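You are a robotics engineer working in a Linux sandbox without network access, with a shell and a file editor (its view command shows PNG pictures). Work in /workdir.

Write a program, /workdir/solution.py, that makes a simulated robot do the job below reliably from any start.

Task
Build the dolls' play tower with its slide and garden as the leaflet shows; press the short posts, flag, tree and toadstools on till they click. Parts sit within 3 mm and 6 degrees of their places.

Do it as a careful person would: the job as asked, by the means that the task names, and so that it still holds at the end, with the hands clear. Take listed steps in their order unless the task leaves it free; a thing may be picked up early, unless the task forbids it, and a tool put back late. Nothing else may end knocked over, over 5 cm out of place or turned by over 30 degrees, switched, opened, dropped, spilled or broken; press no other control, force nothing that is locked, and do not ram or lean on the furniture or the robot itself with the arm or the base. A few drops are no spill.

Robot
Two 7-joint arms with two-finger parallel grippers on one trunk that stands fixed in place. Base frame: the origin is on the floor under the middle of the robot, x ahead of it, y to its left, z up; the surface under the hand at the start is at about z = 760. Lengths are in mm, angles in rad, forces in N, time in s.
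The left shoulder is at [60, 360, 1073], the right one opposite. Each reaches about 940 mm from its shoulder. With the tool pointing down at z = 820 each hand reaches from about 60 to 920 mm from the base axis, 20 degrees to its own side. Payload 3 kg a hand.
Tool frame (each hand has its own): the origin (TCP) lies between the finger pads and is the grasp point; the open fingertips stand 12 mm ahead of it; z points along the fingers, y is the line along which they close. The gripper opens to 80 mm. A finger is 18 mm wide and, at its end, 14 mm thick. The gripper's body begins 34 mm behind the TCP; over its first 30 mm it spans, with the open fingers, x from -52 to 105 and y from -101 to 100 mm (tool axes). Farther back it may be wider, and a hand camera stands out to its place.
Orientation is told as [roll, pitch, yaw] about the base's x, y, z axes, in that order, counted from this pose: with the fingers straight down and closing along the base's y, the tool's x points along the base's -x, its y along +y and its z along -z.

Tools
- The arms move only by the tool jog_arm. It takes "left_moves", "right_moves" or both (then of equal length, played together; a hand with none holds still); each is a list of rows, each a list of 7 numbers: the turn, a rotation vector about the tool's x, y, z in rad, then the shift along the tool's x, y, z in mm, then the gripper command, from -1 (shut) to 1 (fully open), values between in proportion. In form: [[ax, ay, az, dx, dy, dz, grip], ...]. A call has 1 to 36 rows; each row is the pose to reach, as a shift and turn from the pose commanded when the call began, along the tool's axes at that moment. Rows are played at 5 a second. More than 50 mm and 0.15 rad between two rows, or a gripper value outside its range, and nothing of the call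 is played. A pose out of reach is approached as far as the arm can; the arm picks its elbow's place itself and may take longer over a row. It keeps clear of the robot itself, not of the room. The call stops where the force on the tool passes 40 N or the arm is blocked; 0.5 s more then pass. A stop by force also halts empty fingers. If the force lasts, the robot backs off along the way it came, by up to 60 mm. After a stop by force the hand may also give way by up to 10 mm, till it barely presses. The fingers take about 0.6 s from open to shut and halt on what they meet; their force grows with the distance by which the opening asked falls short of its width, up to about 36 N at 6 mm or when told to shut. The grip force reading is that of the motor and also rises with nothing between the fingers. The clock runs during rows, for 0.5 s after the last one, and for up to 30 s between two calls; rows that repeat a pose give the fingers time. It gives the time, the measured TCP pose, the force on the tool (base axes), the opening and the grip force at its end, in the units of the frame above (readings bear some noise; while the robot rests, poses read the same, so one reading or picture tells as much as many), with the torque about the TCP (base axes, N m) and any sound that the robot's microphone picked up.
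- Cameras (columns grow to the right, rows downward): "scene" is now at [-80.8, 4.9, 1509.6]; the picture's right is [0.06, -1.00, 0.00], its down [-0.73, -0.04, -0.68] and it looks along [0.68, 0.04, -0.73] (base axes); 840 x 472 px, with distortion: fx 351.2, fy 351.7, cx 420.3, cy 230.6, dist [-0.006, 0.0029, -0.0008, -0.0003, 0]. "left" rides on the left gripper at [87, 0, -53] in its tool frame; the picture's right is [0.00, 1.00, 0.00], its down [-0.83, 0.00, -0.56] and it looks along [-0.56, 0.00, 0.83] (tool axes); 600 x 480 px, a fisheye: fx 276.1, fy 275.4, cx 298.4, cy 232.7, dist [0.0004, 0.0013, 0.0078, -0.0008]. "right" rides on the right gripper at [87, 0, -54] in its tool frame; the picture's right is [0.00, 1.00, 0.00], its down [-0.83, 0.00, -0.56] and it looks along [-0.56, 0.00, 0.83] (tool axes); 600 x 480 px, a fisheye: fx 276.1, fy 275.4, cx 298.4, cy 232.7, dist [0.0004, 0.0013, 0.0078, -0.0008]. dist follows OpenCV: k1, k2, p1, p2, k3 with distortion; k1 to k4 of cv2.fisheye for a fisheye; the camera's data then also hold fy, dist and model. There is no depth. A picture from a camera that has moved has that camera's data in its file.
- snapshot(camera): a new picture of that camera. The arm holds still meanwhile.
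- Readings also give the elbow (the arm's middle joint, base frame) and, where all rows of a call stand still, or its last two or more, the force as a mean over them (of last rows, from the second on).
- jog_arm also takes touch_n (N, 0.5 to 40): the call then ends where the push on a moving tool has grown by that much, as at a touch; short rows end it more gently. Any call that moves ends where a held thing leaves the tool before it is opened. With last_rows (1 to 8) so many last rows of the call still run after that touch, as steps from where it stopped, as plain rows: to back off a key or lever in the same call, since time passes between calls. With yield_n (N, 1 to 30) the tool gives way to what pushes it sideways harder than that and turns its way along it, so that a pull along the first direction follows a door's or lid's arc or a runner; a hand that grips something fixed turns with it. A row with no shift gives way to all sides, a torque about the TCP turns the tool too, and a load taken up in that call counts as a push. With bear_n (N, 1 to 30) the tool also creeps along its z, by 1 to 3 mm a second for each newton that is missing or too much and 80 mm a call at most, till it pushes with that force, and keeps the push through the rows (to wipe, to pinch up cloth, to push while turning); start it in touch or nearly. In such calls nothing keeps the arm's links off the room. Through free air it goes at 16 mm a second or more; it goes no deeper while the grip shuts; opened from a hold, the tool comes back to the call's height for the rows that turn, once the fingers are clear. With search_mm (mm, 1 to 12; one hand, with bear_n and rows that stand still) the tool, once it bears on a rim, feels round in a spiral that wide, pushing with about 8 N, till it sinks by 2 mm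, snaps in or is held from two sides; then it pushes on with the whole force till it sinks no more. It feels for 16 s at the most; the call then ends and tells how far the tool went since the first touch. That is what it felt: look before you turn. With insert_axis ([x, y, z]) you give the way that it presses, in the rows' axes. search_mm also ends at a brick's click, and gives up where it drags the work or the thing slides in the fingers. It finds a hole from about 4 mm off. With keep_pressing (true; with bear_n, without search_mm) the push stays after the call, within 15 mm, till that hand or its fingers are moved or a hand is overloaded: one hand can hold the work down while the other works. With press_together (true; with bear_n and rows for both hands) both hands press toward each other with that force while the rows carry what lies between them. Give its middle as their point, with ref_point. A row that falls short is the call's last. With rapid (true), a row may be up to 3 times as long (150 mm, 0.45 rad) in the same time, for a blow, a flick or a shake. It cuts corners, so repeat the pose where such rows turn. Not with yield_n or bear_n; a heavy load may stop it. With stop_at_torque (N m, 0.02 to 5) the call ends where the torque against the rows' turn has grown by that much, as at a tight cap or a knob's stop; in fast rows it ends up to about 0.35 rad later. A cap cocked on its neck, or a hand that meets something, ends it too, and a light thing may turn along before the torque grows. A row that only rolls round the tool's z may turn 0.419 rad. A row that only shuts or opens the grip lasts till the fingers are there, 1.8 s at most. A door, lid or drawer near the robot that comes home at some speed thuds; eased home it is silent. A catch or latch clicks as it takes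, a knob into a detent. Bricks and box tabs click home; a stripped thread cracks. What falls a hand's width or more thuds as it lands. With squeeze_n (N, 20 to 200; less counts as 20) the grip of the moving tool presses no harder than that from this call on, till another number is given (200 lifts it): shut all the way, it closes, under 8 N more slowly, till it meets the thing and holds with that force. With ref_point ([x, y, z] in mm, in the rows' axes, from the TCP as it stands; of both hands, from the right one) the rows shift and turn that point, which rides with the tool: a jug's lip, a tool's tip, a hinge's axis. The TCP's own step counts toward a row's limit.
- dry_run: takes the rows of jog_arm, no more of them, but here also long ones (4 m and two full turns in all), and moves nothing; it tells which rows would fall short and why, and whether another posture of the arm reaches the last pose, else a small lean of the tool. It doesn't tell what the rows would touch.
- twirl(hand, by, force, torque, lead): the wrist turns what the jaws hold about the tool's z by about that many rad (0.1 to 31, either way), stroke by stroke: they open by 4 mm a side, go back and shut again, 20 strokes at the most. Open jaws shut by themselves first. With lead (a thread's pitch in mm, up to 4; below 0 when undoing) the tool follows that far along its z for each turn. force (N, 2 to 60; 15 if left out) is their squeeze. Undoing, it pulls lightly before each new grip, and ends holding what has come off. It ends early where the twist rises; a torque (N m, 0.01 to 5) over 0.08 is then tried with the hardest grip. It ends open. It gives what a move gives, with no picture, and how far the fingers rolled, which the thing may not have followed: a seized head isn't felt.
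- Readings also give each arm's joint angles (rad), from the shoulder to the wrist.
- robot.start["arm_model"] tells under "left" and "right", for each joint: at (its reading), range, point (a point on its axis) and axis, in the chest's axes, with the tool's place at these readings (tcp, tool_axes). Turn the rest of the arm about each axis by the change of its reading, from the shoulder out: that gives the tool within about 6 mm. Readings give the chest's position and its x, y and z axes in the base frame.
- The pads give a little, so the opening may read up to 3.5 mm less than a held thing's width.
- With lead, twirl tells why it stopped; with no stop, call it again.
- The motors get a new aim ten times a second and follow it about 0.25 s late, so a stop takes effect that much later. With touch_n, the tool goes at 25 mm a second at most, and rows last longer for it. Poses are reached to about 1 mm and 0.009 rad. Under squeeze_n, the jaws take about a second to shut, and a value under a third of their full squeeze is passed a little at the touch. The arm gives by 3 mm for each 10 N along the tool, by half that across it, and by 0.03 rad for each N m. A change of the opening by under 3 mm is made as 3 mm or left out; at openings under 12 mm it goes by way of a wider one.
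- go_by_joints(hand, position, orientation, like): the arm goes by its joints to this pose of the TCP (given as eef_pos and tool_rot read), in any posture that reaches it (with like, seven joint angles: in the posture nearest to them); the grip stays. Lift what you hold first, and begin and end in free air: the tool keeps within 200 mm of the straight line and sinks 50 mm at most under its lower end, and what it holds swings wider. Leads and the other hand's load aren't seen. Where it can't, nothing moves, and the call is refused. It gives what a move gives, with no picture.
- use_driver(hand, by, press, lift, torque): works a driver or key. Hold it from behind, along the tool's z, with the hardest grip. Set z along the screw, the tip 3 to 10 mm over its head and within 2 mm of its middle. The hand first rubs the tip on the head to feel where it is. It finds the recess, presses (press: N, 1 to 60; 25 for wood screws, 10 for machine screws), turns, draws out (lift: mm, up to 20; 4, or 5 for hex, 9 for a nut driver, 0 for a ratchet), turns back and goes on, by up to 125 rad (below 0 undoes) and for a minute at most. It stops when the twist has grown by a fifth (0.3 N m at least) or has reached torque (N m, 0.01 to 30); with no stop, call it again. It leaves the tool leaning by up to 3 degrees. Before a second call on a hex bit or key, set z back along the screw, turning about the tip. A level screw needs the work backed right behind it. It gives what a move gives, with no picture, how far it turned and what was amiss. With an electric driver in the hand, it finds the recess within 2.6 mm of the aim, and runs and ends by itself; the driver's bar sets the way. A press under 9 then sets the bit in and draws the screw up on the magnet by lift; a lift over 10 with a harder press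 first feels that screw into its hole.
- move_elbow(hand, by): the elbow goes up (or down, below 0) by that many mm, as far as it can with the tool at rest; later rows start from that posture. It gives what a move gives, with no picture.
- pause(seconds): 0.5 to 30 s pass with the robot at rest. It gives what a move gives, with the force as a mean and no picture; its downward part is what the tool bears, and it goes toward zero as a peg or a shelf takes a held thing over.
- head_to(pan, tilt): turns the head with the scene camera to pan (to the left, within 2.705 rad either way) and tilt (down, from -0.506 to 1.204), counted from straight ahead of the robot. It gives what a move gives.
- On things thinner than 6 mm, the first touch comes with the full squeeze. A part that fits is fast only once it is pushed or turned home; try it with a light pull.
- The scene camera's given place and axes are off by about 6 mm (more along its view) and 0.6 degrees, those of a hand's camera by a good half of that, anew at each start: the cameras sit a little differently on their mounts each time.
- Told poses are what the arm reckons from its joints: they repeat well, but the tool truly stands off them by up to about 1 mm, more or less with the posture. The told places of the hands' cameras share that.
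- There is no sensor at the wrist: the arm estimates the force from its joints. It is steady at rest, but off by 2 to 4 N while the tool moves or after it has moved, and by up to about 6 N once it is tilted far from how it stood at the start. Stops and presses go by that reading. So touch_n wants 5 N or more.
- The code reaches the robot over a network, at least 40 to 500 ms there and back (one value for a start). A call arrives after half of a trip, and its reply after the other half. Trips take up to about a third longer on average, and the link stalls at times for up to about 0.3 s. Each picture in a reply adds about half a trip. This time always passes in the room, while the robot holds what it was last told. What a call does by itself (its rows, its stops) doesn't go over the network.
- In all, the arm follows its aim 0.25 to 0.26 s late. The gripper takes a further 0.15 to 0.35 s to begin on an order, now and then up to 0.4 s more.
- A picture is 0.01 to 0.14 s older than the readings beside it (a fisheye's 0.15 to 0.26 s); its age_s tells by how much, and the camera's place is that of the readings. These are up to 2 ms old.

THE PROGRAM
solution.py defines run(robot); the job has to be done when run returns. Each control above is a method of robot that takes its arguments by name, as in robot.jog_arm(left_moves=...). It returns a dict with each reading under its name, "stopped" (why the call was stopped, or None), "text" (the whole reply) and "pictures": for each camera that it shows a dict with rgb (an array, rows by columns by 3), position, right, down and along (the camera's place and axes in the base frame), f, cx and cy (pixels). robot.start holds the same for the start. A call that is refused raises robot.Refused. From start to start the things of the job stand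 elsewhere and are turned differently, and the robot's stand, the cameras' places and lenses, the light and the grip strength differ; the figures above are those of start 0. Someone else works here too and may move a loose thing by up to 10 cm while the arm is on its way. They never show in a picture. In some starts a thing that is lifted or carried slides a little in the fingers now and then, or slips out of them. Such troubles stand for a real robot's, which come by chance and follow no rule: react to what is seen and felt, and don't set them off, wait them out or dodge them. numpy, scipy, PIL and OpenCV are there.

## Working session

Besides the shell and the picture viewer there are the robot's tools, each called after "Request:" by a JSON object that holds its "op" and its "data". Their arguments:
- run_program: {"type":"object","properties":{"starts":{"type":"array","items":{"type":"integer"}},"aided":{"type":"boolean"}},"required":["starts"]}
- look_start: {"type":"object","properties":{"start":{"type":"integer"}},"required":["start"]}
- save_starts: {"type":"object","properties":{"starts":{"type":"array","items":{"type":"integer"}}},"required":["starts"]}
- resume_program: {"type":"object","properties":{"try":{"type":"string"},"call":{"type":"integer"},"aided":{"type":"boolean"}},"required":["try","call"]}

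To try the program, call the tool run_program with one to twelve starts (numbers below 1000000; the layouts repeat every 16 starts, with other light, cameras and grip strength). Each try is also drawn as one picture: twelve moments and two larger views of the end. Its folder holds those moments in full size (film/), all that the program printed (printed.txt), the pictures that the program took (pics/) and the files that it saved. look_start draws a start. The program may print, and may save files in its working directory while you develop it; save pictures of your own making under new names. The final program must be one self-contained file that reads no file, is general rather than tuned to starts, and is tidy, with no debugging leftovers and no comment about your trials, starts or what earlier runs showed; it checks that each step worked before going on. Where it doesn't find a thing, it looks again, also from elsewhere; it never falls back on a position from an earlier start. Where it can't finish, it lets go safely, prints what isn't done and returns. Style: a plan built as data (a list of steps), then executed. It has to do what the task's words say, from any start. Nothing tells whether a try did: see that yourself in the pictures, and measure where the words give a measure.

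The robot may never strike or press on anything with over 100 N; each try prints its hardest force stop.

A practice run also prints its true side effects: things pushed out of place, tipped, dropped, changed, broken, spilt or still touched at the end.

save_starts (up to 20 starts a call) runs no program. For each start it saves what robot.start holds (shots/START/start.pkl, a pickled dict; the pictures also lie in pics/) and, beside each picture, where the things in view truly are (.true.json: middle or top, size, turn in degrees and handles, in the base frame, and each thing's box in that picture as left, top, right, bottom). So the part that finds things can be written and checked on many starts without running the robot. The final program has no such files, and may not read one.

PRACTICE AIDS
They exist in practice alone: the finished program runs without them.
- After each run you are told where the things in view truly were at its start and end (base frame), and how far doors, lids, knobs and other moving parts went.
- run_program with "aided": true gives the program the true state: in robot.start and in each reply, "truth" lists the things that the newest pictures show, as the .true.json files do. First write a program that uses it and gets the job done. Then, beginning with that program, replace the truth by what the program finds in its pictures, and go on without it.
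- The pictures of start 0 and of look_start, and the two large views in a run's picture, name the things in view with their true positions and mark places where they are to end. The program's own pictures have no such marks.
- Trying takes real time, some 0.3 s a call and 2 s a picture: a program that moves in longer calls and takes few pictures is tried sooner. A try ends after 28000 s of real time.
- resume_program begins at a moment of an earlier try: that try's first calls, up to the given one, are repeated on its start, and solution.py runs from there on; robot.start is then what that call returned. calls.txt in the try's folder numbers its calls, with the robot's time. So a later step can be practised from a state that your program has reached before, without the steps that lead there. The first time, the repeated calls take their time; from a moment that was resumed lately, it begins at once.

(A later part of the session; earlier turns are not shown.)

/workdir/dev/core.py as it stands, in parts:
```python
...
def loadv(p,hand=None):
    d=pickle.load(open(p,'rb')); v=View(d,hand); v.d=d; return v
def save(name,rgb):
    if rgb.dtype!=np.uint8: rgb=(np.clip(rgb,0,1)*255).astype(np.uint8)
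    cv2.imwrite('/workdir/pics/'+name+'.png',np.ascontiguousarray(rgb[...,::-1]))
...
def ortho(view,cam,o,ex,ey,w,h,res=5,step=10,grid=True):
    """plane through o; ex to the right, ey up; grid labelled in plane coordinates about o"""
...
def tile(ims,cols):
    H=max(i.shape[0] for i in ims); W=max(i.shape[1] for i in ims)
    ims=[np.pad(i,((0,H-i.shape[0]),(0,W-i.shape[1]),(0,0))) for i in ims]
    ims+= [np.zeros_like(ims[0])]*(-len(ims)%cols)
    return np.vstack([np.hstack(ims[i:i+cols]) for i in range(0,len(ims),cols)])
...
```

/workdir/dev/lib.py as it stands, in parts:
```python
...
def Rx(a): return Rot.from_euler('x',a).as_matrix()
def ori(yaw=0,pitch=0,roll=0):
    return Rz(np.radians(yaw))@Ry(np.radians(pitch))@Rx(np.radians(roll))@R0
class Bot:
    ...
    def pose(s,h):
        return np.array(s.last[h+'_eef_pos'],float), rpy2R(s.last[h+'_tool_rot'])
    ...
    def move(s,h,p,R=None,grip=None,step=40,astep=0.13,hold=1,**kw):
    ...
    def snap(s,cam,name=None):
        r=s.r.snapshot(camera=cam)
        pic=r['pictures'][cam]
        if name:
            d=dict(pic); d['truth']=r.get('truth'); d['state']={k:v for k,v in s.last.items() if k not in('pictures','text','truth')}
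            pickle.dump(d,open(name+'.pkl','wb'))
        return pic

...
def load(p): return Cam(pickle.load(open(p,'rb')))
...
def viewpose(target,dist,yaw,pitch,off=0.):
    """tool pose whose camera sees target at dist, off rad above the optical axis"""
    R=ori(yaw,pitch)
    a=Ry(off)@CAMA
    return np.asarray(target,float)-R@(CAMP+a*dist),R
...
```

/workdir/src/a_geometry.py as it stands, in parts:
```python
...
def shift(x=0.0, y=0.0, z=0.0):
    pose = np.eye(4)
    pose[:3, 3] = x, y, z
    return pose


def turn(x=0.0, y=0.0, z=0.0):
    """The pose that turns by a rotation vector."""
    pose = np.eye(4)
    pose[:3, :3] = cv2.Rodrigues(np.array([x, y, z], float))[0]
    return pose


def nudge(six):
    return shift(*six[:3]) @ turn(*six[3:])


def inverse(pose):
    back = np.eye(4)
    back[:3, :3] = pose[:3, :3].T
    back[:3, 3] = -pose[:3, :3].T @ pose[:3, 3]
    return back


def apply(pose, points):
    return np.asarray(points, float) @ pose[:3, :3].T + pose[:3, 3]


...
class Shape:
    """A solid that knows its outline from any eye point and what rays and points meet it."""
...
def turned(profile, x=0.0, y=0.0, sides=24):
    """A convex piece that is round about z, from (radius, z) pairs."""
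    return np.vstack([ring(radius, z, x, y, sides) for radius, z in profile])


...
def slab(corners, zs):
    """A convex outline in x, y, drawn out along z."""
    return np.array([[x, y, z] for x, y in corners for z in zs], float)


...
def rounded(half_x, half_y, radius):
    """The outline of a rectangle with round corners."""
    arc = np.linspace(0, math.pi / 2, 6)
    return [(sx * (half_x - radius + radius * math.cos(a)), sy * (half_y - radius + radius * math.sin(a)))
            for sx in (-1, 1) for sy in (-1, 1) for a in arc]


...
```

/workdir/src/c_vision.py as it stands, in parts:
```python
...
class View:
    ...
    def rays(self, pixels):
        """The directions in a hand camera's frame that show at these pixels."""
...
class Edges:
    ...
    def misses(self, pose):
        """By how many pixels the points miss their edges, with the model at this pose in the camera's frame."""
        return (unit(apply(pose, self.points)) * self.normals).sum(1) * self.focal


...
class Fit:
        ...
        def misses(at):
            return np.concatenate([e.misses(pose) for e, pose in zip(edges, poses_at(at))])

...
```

View /workdir/pics/v.png

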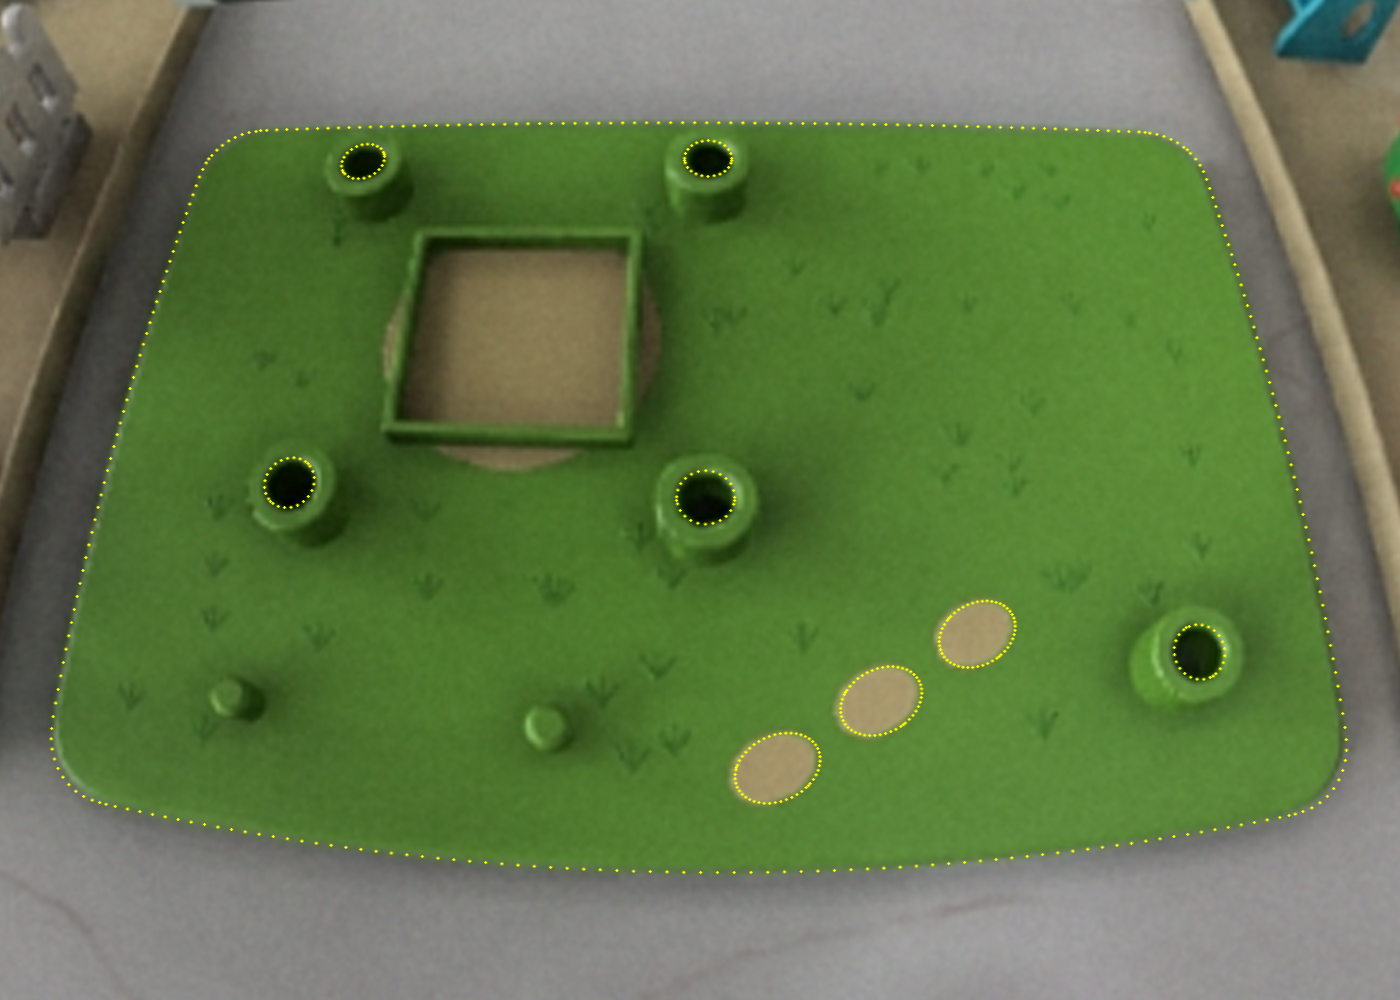

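```bash
cd /workdir; cat > dev/cal1.py <<'EOF'
import sys; sys.path.insert(0,'/workdir/dev')
from core import *
D='runs/005_start6/'
def ell(x,y,a,b,ang,z): 
    t=(np.arange(24)+.5)*np.pi/12
    p=np.column_stack([a*np.cos(t),b*np.sin(t)])@np.array([[np.cos(ang),np.sin(ang)],[-np.sin(ang),np.cos(ang)]])+[x,y]
    return slab(p,(z-0.03,z))
outline=Shape([np.vstack([slab(rounded(130,85,14),(0,7)),slab(rounded(129,84,13),(8,))])],3)
stones=Shape([ell(x,y,8,6,0.5,8.1) for x,y in((14,-66),(33,-54),(52,-42))])
holes=Shape([turned([(5.3,19.2),(5.3,19.23)],x,y) for x,y in((-78,-18),(2,-18),(2,62),(-78,62),(92,-52))])
L=[(outline,'lawn'),(stones,'sand'),(holes,'dark')]
for h in('left','right'):
    V=[loadv(D+f'cal_{h}{i}.pkl') for i in range(8)]
    P0=shift(613,36,760)@turn(z=-91*DEG)
    sights=[(v,s,c,()) for v in V for s,c in L]
    def poses(x): 
        P=P0@nudge([x[0],x[1],x[2],x[10],x[11],x[3]]); M=nudge(x[4:10])
        return [inverse(v.told@M)@P for v in V for _ in L]
    f=fit(sights,poses,[5,5,3,.05,3,3,3,.01,.01,.01,.002,.002],(12,6,3,2))
    print(h,f.values[[0,1,2,4,5,6]],f.values[[3,7,8,9,10,11]]/DEG,f.share,f.spread[[0,1,2,4,5,6]])
    Ts=poses(f.values)
    for k in range(8):
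        g=fit(sights[3*k:3*k+3],lambda x:[Ts[3*k]@nudge([x[0],x[1],x[2],0,0,x[3]])]*3,[3,3,3,.02],(3,2))
        print('  view',k,g.values[:3],(g.values[3]/DEG).round(2),[(round(float(np.median(e.misses(Ts[3*k]@nudge([*g.values[:3],0,0,g.values[3]])))),2)) for e in g.edges])
    pickle.dump((nudge(f.values[4:10]),P0@nudge([*f.values[:3],0,0,f.values[3]])),open(f'dev/cal6_{h}.pkl','wb'))
EOF
python3 dev/cal1.py; python3 - <<'EOF'
import sys; sys.path.insert(0,'/workdir/dev')
from core import *
D='runs/004_start6/'
M={h:pickle.load(open(f'dev/cal6_{h}.pkl','rb'))[0] for h in('left','right')}
def tri(obs,h):
    A=np.zeros((3,3));b=np.zeros(3)
    for n,uv in obs:
        v=loadv(D+n+'.pkl'); C=v.told@M[h]; r=C[:3,:3]@v.rays(np.array(uv,float)); K=np.eye(3)-np.outer(r,r); A+=K; b+=K@C[:3,3]
    return np.linalg.solve(A,b)
f=lambda x,y:(599-(50+(x%1000)/2-.25),479-(100+(y%760)/2-.25))
print('toad0',tri([('toad1',f(315,269)),('tree1',f(1287,519))],'right'))
print('toad1',tri([('toad1',f(490,268)),('tree1',f(1490,528))],'right'))
print('flagtop',tri([('toad1',f(654,246)),('tree1',f(1681,516))],'right'))
print('flagtip',tri([('toad1',f(712,264)),('tree1',f(1744,513))],'right'))
print('trunk',tri([('toad1',f(610,36)),('tree1',f(1644,209))],'right'))
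print('crown',tri([('toad1',f(386,76)),('tree1',f(1364,247))],'right'))
v=loadv(D+'deck0.pkl'); C=v.told@M['left']; a=-91*DEG; R=turn(z=a)
i1=ortho(v,C,[687,311,780],R[:3,0],R[:3,1],120,120,7)
v=loadv(D+'plateA0.pkl'); P=pickle.load(open(f'dev/cal6_right.pkl','rb'))[1]; C=v.told@M['right']
i2=ortho(v,C,apply(P,[-38,22,12]),P[:3,0],P[:3,1],120,120,7)
save('v',tile([i1,i2],2))
EOF
```

```text
left [-1.35 -0.68 -0.17  2.17  1.22 -3.26] [ 0.56  0.    0.3   0.13 -0.11  0.09] 0.9654374593725196 [0.06 0.05 0.19 0.34 0.27 0.19]
  view 0 [-0.01 -0.22  0.31] 0.02 [0.02, -0.06, 0.02]
  view 1 [-0.01 -0.31  0.05] 0.03 [0.04, -0.04, 0.09]
  view 2 [ 0.32  0.2  -0.37] 0.01 [0.04, -0.07, 0.1]
  view 3 [ 0.23  0.18 -0.34] 0.04 [0.04, -0.06, 0.14]
  view 4 [-0.07 -0.02  0.26] 0.03 [0.03, -0.03, -0.01]
  view 5 [-0.33  0.08 -0.11] -0.02 [0.06, -0.01, -0.04]
  view 6 [-0.02  0.02 -0.2 ] 0.04 [0.08, -0.09, -0.02]
  view 7 [ 0.41  1.1  -0.67] -0.02 [0.12, -0.1, 0.26]
right [-1.99  0.92  0.74 -1.95  1.09 -2.44] [ 0.54 -0.27  0.05  0.16 -0.03  0.04] 0.9638201129383819 [0.06 0.05 0.2  0.34 0.27 0.19]
  view 0 [ 0.01 -0.14 -0.07] -0.02 [0.05, -0.06, 0.12]
  view 1 [0.09 0.1  0.24] 0.05 [0.02, -0.08, 0.17]
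  view 2 [-0.09 -0.07  0.05] -0.01 [0.02, -0.04, 0.12]
  view 3 [-0.02  0.02 -0.13] -0.03 [0.07, -0.1, -0.06]
  view 4 [ 0.12 -0.22 -0.15] 0.0 [0.03, -0.13, 0.18]
  view 5 [ 0.26  0.27 -0.69] 0.03 [0.05, -0.08, 0.12]
  view 6 [-0.16  0.03 -0.01] -0.04 [0.09, -0.04, 0.09]
  view 7 [ 0.41  1.11 -0.66] -0.0 [0.09, -0.04, 0.28]
toad0 [ 579.53 -146.35  796.89]
toad1 [ 580.66 -204.22  794.63]
flagtop [ 579.56 -254.82  807.09]
flagtip [ 580.31 -277.49  797.28]
trunk [ 665.14 -250.22  831.61]
crown [ 666.78 -161.58  812.38]
```

View /workdir/pics/v.png

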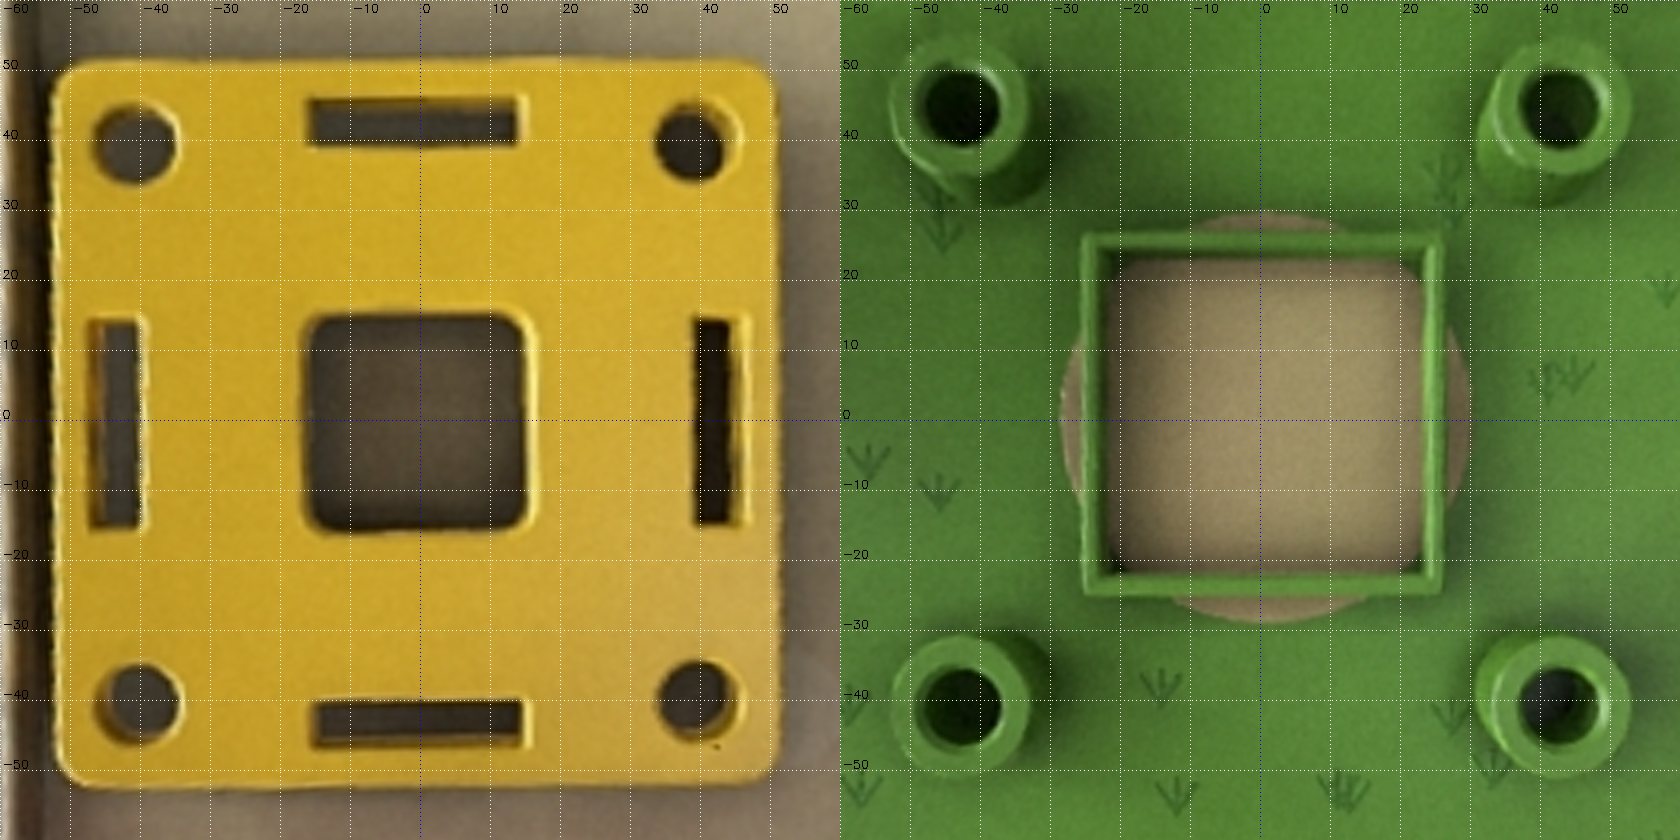

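```bash
cd /workdir; cat > solution.py <<'EOF'
import sys,os
sys.path.insert(0,'/workdir/dev')
from lib import *
def run(robot):
    b=Bot(robot)
    def yawto(h,p,y0,y1,pitch=0):
        p0=b.pose(h)[0]; n=max(1,int(np.ceil(abs(y1-y0)/90)))
        for k in range(1,n+1): b.move(h,p0+(np.array(p)-p0)*k/n,ori(y0+(y1-y0)*k/n,pitch))
    S=np.array([480,0,1000.])
    def show(h,name,p,yaw,opening,views,pitch=0,drop=25):
        o='right' if h=='left' else 'left'
        p=np.array(p,float); g=opening/40-1
        b.grip[h]=g
        yawto(h,[p[0]-30,p[1],940],0,yaw,pitch)
        b.move(h,[p[0],p[1],p[2]+60],hold=2); b.move(h,p,ori(yaw,pitch),step=15,hold=2); b.move(h,p,ori(yaw,pitch))
        print(name,'at',b.last[h+'_eef_pos'],b.last[h+'_ft_force'])
        b.snap(h,name+'_pre')
        r=b.move(h,p,ori(yaw,pitch),grip=-1,hold=6)
        print('   shut',r[h+'_eef_pos'],r[h+'_width'],r[h+'_grip_force'],r[h+'_ft_force'])
        b.snap(h,name+'_shut')
        r=b.move(h,p+[0,0,30],step=10); r=b.move(h,[p[0]-20,p[1],980]); print('   up',r[h+'_width'],r[h+'_ft_force'],[l for l in r['text'].split('\n') if 'sound' in l])
        b.snap(h,name+'_up')
        y=yaw
        for i,(yw,pt,rl) in enumerate(views):
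            if abs(yw-y)>60 or i==0: yawto(h,S+[0,0,drop-25],y,yw)
            y=yw
            b.move(h,S+[0,0,drop-25],Rx(np.radians(rl))@ori(yw,pt),hold=2)
            b.snap(o,f'{name}_{i}')
        b.move(h,S,ori(y,0)); yawto(h,[p[0]-20,p[1],980],y,yaw,pitch)
        b.move(h,p+[0,0,25],hold=2); r=b.move(h,p+[0,0,.5],ori(yaw,pitch),step=6,hold=2); print('   back',r[h+'_ft_force'])
        b.move(h,p+[0,0,.5],ori(yaw,pitch),grip=g,hold=5)
        b.move(h,[p[0]-10,p[1],p[2]+70]);b.move(h,[p[0]-30,p[1],950]); yawto(h,[p[0]-60,p[1],960],yaw,0)
    b.move('right',[480,-250,1000],ori(90,-56))
    p,R=viewpose(S+[0,0,-25],200,90,-56,-0.0); b.move('right',p,R); print(p)
    V=[(-90,0,0),(-90,-50,0)]
    show('left','short',[552.6,216.6,821],0,32,V)
    show('left','tall',[597.6,215.6,832],0,32,V)
    show('left','rail',[685.2,216.3,802],0,26,[(0,0,0),(-90,0,0)])
    show('left','roof',[824,306.5,817],0,44,[(-90,0,0),(-90,-50,0)])
    show('left','deck',[686,310.3-34,783],-180,48,[(-180,0,0),(-180,0,-35)],drop=10)
    b.move('right',[480,-300,1020],ori(0,0)); b.move('left',[480,250,1000],ori(-90,-56))
    p,R=viewpose(S+[0,0,-25],200,-90,-56,-0.0); b.move('left',p,R); print(p)
    V=[(90,0,0),(90,-50,0)]
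    show('right','toad',[580,-204.3,790],0,50,V,drop=10)
    show('right','flag',[580,-254.5,779],90,32,[(0,0,0),(90,0,0),(90,-50,0)],drop=10)
    show('right','trunk',[665,-250.3,812],0,36,V)
    show('right','crown',[666,-161,795],0,70,V,drop=10)
    show('right','ladder',[755.5,-160,830],90,64,[(0,0,0),(90,0,0),(40,0,30)],drop=35)
    show('right','slide',[845,-176,829],90,66,[(0,0,0),(90,0,0),(180,0,0),(140,0,30)],pitch=-15,drop=35)
    show('right','sand',[755.6,-252,780],0,64,V,drop=10)
EOF
```

```text
(no output)
```

Request:
{"op": "run_program", "data": {"starts": [6], "aided": true}}

```text
start 6: the program ran to its end; ended at 474 s after 296 calls; force stops 8, the hardest at 95 N; side effects: none; picture: runs/006_start6/film.png
truly, at the start (base frame, mm): tower lawn plate middle [613.0, 36.0, 770.0], turned -91.0 degrees; toy sandpit middle [755.0, -252.0, 773.0], turned -90.0 degrees; tall post middle [600.0, 348.0, 808.0], turned -91.0 degrees; tall post middle [599.0, 304.0, 808.0], turned -91.0 degrees; tall post middle [599.0, 260.0, 808.0], turned -91.0 degrees; tall post middle [598.0, 216.0, 808.0], turned -91.0 degrees; tower deck middle [687.0, 311.0, 776.0], turned -91.0 degrees; slide chute middle [845.0, -208.0, 804.0], turned -90.0 degrees; toy ladder middle [755.0, -162.0, 804.0], turned 90.0 degrees; toy railing middle [686.0, 217.0, 787.0], turned -1.0 degrees; toy railing middle [824.0, 215.0, 787.0], turned -1.0 degrees; tower roof middle [825.0, 307.0, 794.0], turned -91.0 degrees; short post middle [555.0, 349.0, 804.0], turned -91.0 degrees; short post middle [554.0, 305.0, 804.0], turned -91.0 degrees; short post middle [554.0, 261.0, 804.0], turned -91.0 degrees; short post middle [553.0, 217.0, 804.0], turned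 -91.0 degrees
truly, at the end (base frame, mm): tower lawn plate middle [613.0, 36.0, 770.0], turned -91.0 degrees; toy sandpit middle [752.0, -252.0, 773.0], turned -89.0 degrees; tall post middle [600.0, 346.0, 808.0], turned -91.0 degrees; tall post middle [599.0, 302.0, 808.0], turned -91.0 degrees; tall post middle [599.0, 258.0, 808.0], turned -91.0 degrees; tall post middle [598.0, 214.0, 808.0], turned -91.0 degrees; tower deck middle [688.0, 310.0, 776.0], turned -91.0 degrees; slide chute middle [801.0, -187.0, 804.0], turned -91.0 degrees; toy ladder middle [745.0, -154.0, 804.0], turned 94.0 degrees; toy railing middle [686.0, 216.0, 787.0], turned 0.0 degrees; toy railing middle [824.0, 214.0, 787.0], turned 0.0 degrees; tower roof middle [825.0, 307.0, 794.0], turned -91.0 degrees; short post middle [555.0, 347.0, 804.0], turned -91.0 degrees; short post middle [554.0, 303.0, 804.0], turned -91.0 degrees; short post middle [554.0, 259.0, 804.0], turned -89.0 degrees; short post middle [553.0, 215.0, 804.0], turned -91.0 degrees
80.          107.41047076 1016.61834656]
toad at [580.3, -204.7, 790.5] [1.4, 0.9, 0.6]
   shut [579.9, -203.3, 789.4] 28.1 29.2 [1.8, -0.1, 0.2]
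   up 28.1 [2.1, 1.4, 0.8] []
   back [2.0, 1.2, 1.3]
STOP stopped in row 2 (right hand): the force on the tool passed its limit at 46 N (the readings are from after the stop); the commanded pose is now the measured one
flag at [587.9, -252.6, 790.9] [0.6, 1.2, 5.9]
   shut [581.2, -253.1, 793.5] 3.2 28.2 [-5.4, 2.0, 30.9]
   up 4.0 [-0.1, 1.5, -0.1] []
STOP stopped in row 5 (right hand): the force on the tool passed its limit at 48 N (the readings are from after the stop); the commanded pose is now the measured one
   back [-1.6, -0.8, 6.4]
STOP stopped in row 2 (right hand): the force on the tool passed its limit at 47 N (the readings are from after the stop); the commanded pose is now the measured one
STOP stopped in row 2 (right hand): the force on the tool passed its limit at 95 N (the readings are from after the stop); the commanded pose is now the measured one
trunk at [665.4, -250.0, 812.0] [-0.1, 0.9, 0.9]
   shut [665.1, -250.5, 811.8] 15.8 29.1 [0.6, 0.6, 0.0]
   up 15.8 [0.0, -0.7, 2.6] []
   back [-3.8, 0.0, 15.2]
crown at [665.9, -160.4, 796.2] [0.3, 0.4, 6.6]
   shut [665.7, -160.5, 796.0] 44.3 29.1 [0.9, 1.8, 8.5]
   up 44.3 [1.8, 0.7, 1.7] []
   back [0.2, 1.0, 4.5]
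ladder at [755.4, -160.2, 830.4] [0.7, 0.4, 1.1]
   shut [755.7, -159.7, 829.5] 47.9 29.1 [-0.4, 1.4, 1.0]
   up 47.9 [-0.2, 1.3, -0.1] []
   back [0.2, 1.3, 2.0]
slide at [845.7, -176.3, 834.6] [2.7, -1.5, 20.8]
   shut [846.1, -177.6, 830.6] 2.5 29.6 [-3.2, -3.4, 22.7]
   up 2.5 [-0.2, -1.0, 2.6] []
   back [0.9, -1.6, 4.7]
STOP stopped in row 2 (right hand): the force on the tool passed its limit at 58 N (the readings are from after the stop); the commanded pose is now the measured one
sand at [765.2, -253.3, 802.8] [2.4, -3.6, 3.8]
STOP stopped in row 4 (right hand): the force on the tool passed its limit at 42 N (the readings are from after the stop); the commanded pose is now the measured one
   shut [765.3, -248.0, 805.1] 0.0 22.8 [1.9, 1.4, 3.8]
   up 0.0 [-1.3, 0.5, 0.0] []
STOP stopped in row 7 (right hand): the force on the tool passed its limit at 40 N (the readings are from after the stop); the commanded pose is now the measured one
   back [1.6, -0.5, 32.9]
STOP stopped in row 2 (right hand): the force on the tool passed its limit at 57 N (the readings are from after the stop); the commanded pose is now the measured one
```

```bash
cd /workdir; head -24 runs/006_start6/printed.txt; cat > dev/sideview.py <<'EOF'
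import sys; sys.path.insert(0,'/workdir/dev')
from core import *
D='runs/006_start6/'
M={h:pickle.load(open(f'dev/cal6_{h}.pkl','rb'))[0] for h in('left','right')}
def toolpose(st,h):
    T=shift(*st[h+'_eef_pos']); T[:3,:3]=Rotation.from_euler('xyz',st[h+'_tool_rot']).as_matrix(); return T@FINGERS_DOWN
def side(n,h,w,hh,res,dz=-20,dy=0,grid=True):
    o='right' if h=='left' else 'left'
    v=loadv(D+n+'.pkl'); T=toolpose(v.d['state'],h); sg=1 if h=='left' else -1
    v.rgb=np.clip(v.rgb,0,1)**0.7
    im=ortho(v,v.told@M[o],T[:3,3]+[0,dy,dz],[sg,0,0],[0,0,1],w,hh,res,10,grid)
    return im
if __name__=='__main__':
    ims=[side(n,'left',60,110,6) for n in('short_0','tall_0','rail_0','rail_1')]+[side('short_1','left',60,110,6,grid=False)]
    ims2=[side('roof_0','left',150,80,6),side('deck_0','left',150,80,6)]
    save('v',np.vstack([tile(ims,5),tile(ims2,2)]))
EOF
python3 dev/sideview.py
```

```text
[ 480.         -107.41047076 1016.61834656]
short at [552.9, 216.9, 820.8] [-0.3, 0.2, -0.5]
   shut [552.4, 217.0, 820.7] 14.8 28.7 [-0.6, -1.1, 0.3]
   up 14.8 [0.3, 0.1, -0.9] []
   back [-0.1, 0.3, 0.9]
tall at [597.8, 214.9, 832.0] [-0.6, 0.8, -1.2]
   shut [596.7, 216.1, 832.1] 15.1 29.1 [-0.9, 0.3, -0.5]
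   up 15.1 [-0.5, 0.6, -1.1] []
   back [0.3, 0.5, 0.1]
rail at [684.8, 215.6, 802.1] [0.0, 0.2, 0.4]
   shut [685.7, 216.7, 802.1] 6.1 29.3 [-0.7, -0.3, -1.2]
   up 6.1 [-1.0, 0.2, -1.7] []
   back [-0.3, 0.4, -0.4]
roof at [824.4, 306.7, 817.1] [-0.5, 0.2, -0.3]
   shut [824.0, 306.2, 817.2] 20.2 28.6 [0.2, 0.0, 1.2]
   up 20.2 [0.5, -0.5, -1.5] []
   back [-0.2, 0.0, -0.7]
deck at [685.9, 275.6, 783.5] [-0.2, -0.3, -0.4]
   shut [686.2, 276.9, 782.6] 35.3 28.7 [-0.3, 0.1, 0.8]
   up 35.3 [-0.3, 0.2, -1.2] []
   back [-0.2, 1.4, -0.9]
[ 480.          107.41047076 1016.61834656]
toad at [580.3, -204.7, 790.5] [1.4, 0.9, 0.6]
   shut [579.9, -203.3, 789.4] 28.1 29.2 [1.8, -0.1, 0.2]
```

View /workdir/pics/v.png

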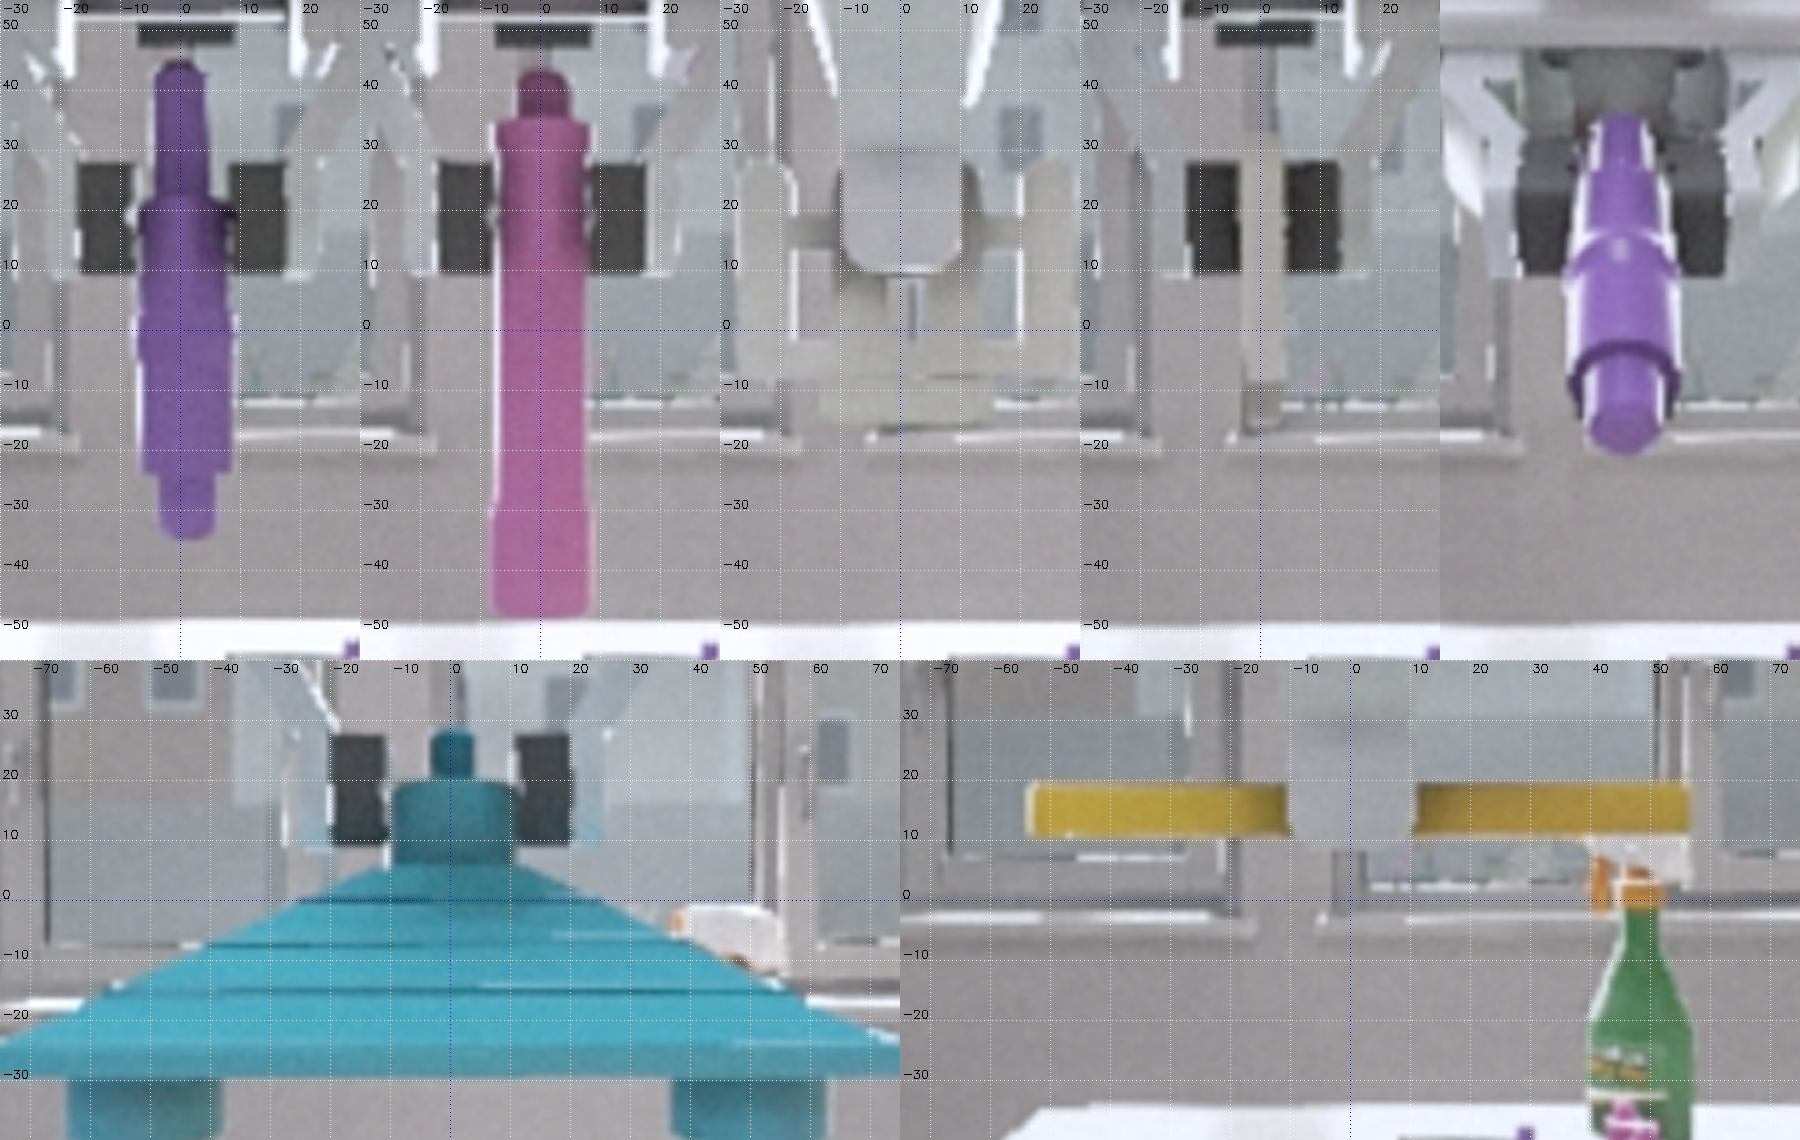

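```bash
cd /workdir; python3 - <<'EOF'
import sys; sys.path.insert(0,'/workdir/dev')
from sideview import *
ims=[side('toad_0','right',60,70,6,-10),side('trunk_0','right',60,100,6)[:600],side('crown_0','right',60,70,6,-10),side('flag_0','right',60,70,6,-10),side('toad_1','right',60,70,6,-10,grid=False)]
ims2=[side('roof_1','left',150,130,3,-5,grid=False),side('tall_1','left',60,78,5,-20,grid=False),side('crown_1','right',60,78,5,-10,grid=False),side('flag_2','right',60,78,5,-10,grid=False),side('deck_1','left',150,130,3,-5,grid=False)]
ims3=[side('ladder_0','right',100,100,6,-25),side('ladder_1','right',100,100,6,-25),side('ladder_2','right',100,100,6,-25,grid=False)]
save('v',np.vstack([tile(ims,5),np.hstack(ims2),tile(ims3,3)]))
ims=[side(f'slide_{i}','right',170,110,5,-25,grid=i<3) for i in range(4)]
save('v1',tile(ims,2))
EOF
```

```text
(no output)
```

View /workdir/pics/v.png

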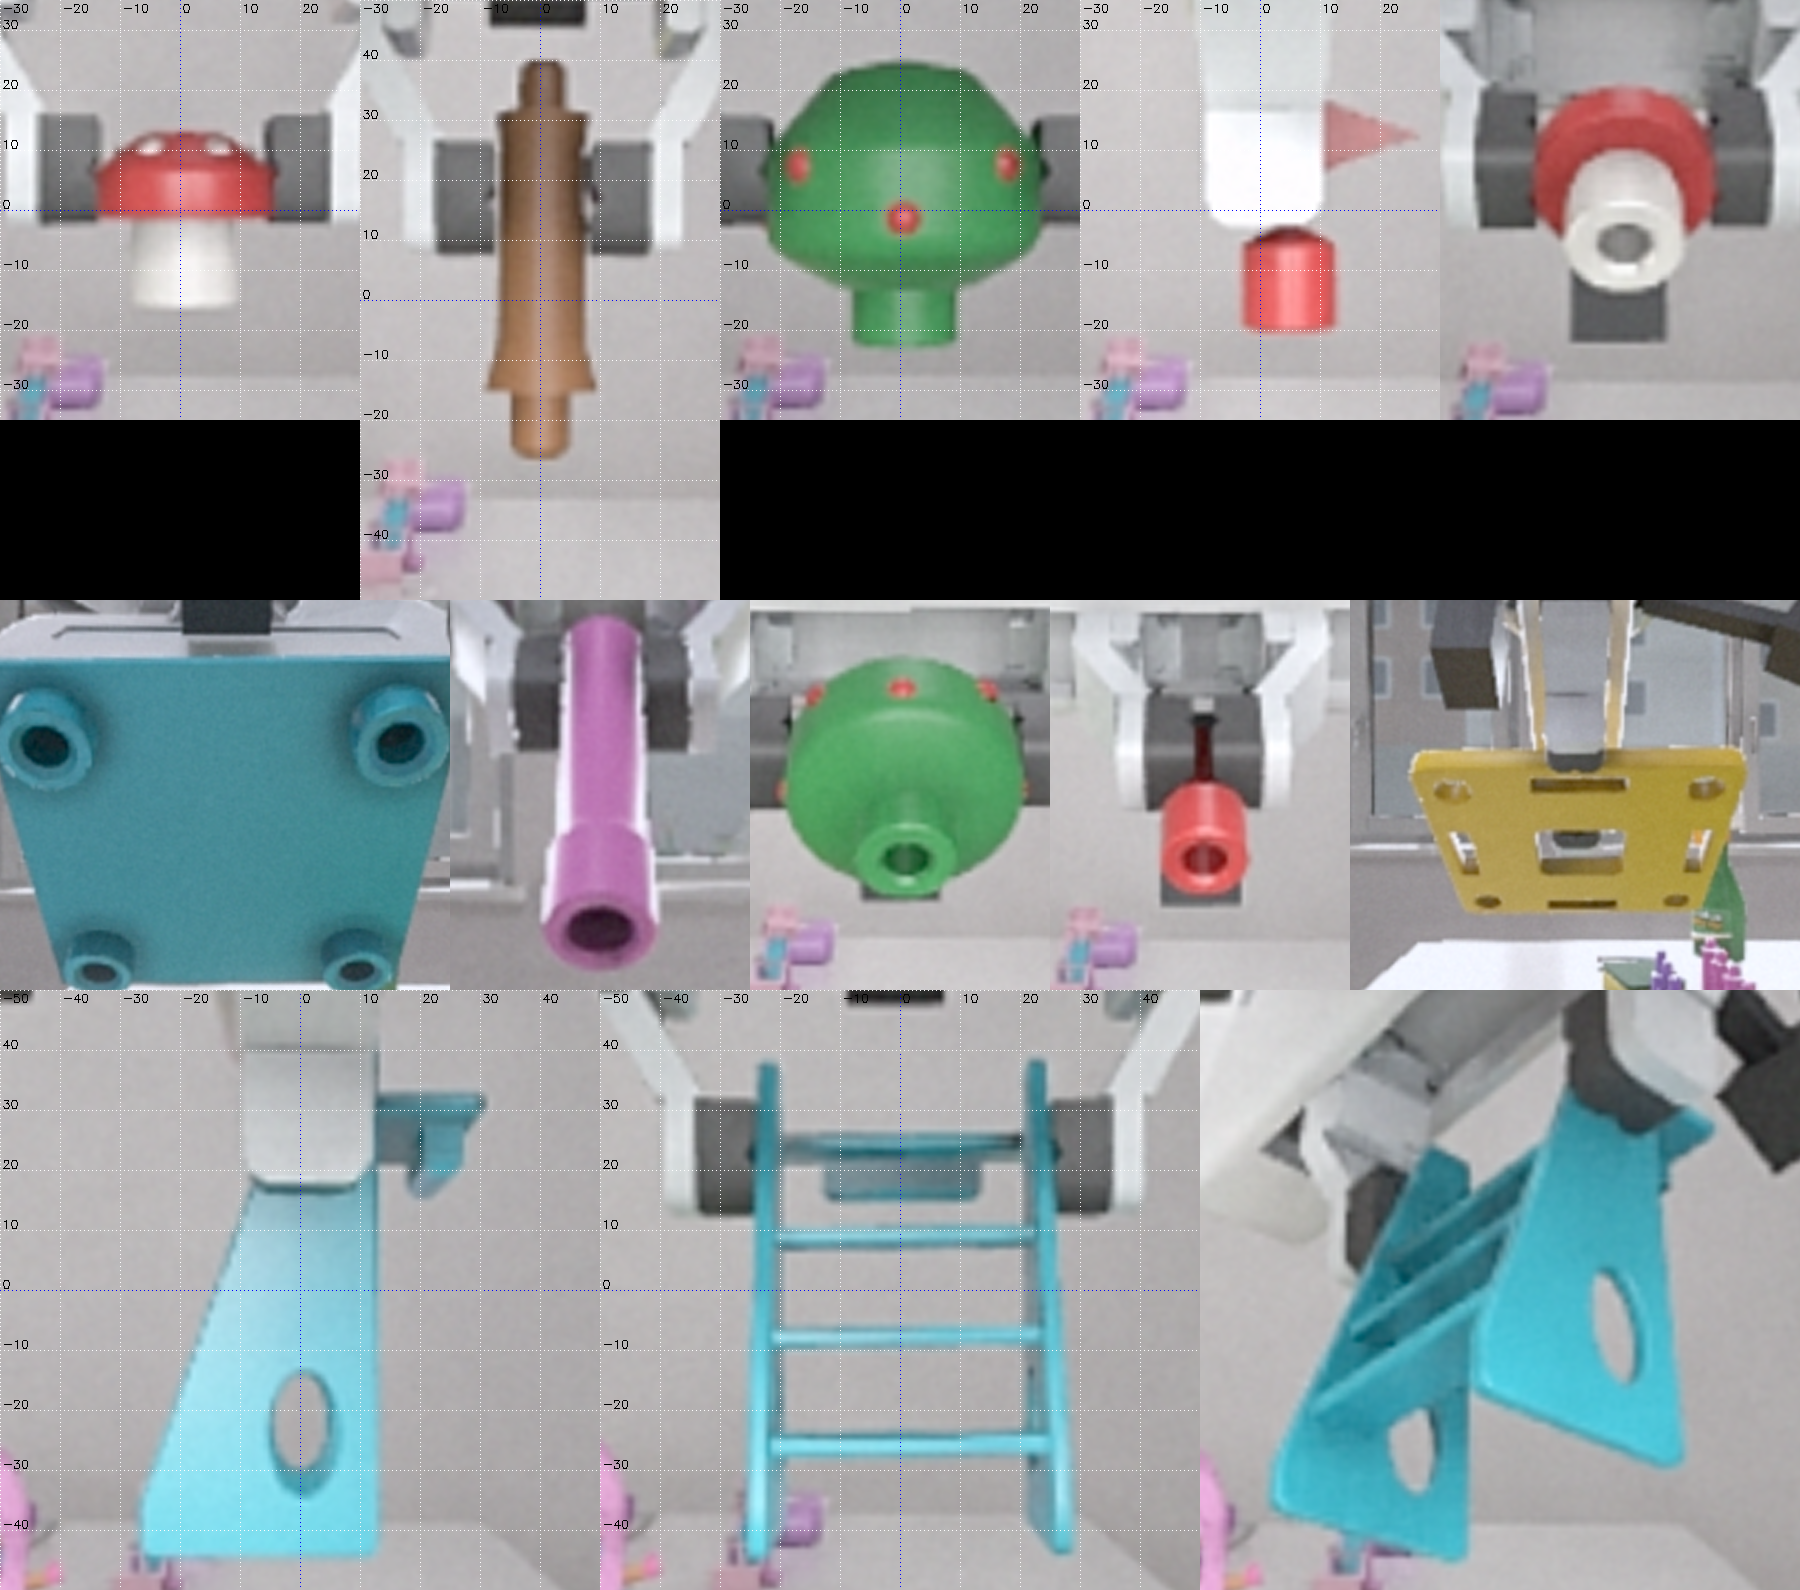

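View /workdir/pics/v1.png

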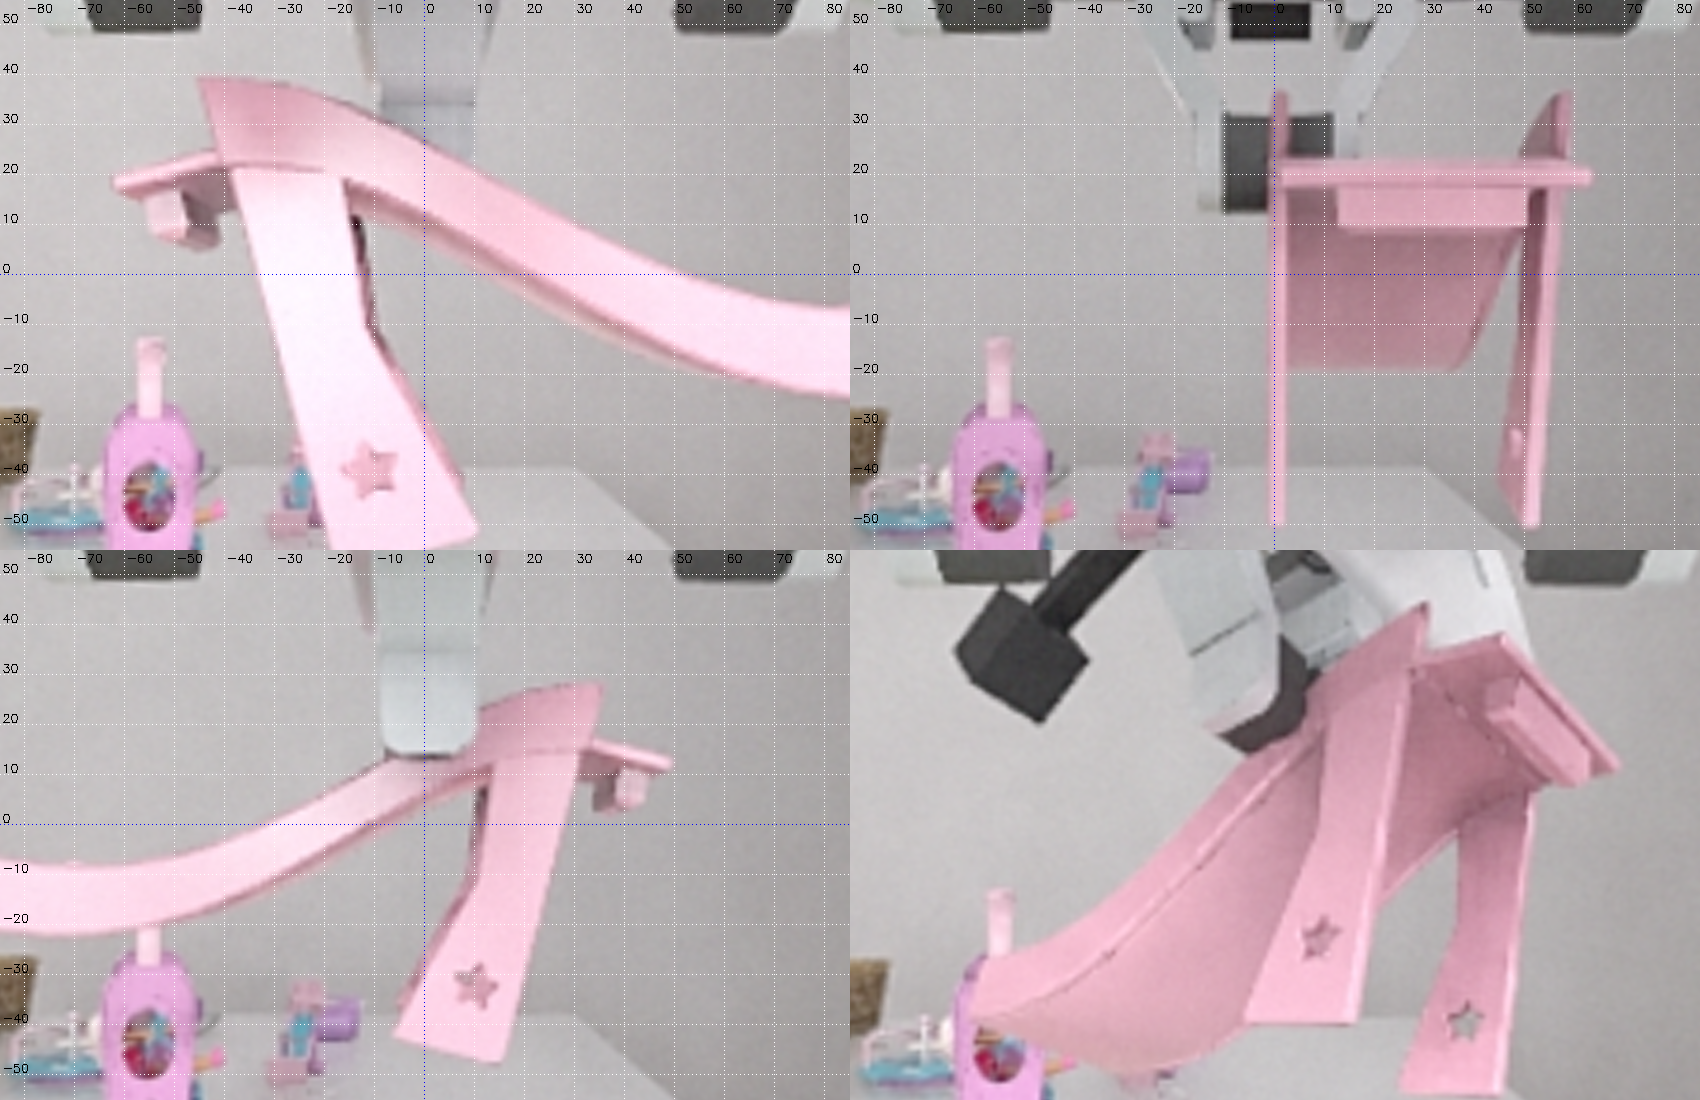

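```bash
cd /workdir; python3 - <<'EOF'
import sys; sys.path.insert(0,'/workdir/dev')
from sideview import *
v=loadv(D+'slide_2.pkl'); T=toolpose(v.d['state'],'right'); a=15*DEG
ex=np.array([np.cos(a),0,np.sin(a)]); ez=np.array([-np.sin(a),0,np.cos(a)])
ex=np.array([np.cos(a),0,np.sin(a)]); 
o=T[:3,3]+[0,1.2,0]+ex*13-ez*26
i1=ortho(v,v.told@M['left'],o,ex,ez,150,96,8,10)
i2=side('ladder_0','right',75,96,8,-26,dy=24)
b=[cv2.resize(np.rot90(loadv(D+n+'.pkl').d['rgb'],2)[60:420,60:540],(450,338)) for n in('flag_pre','ladder_pre','slide_pre','sand_pre')]
save('v',np.vstack([np.hstack([i1,i2]),np.hstack(b)]))
EOF
```

```text
(no output)
```

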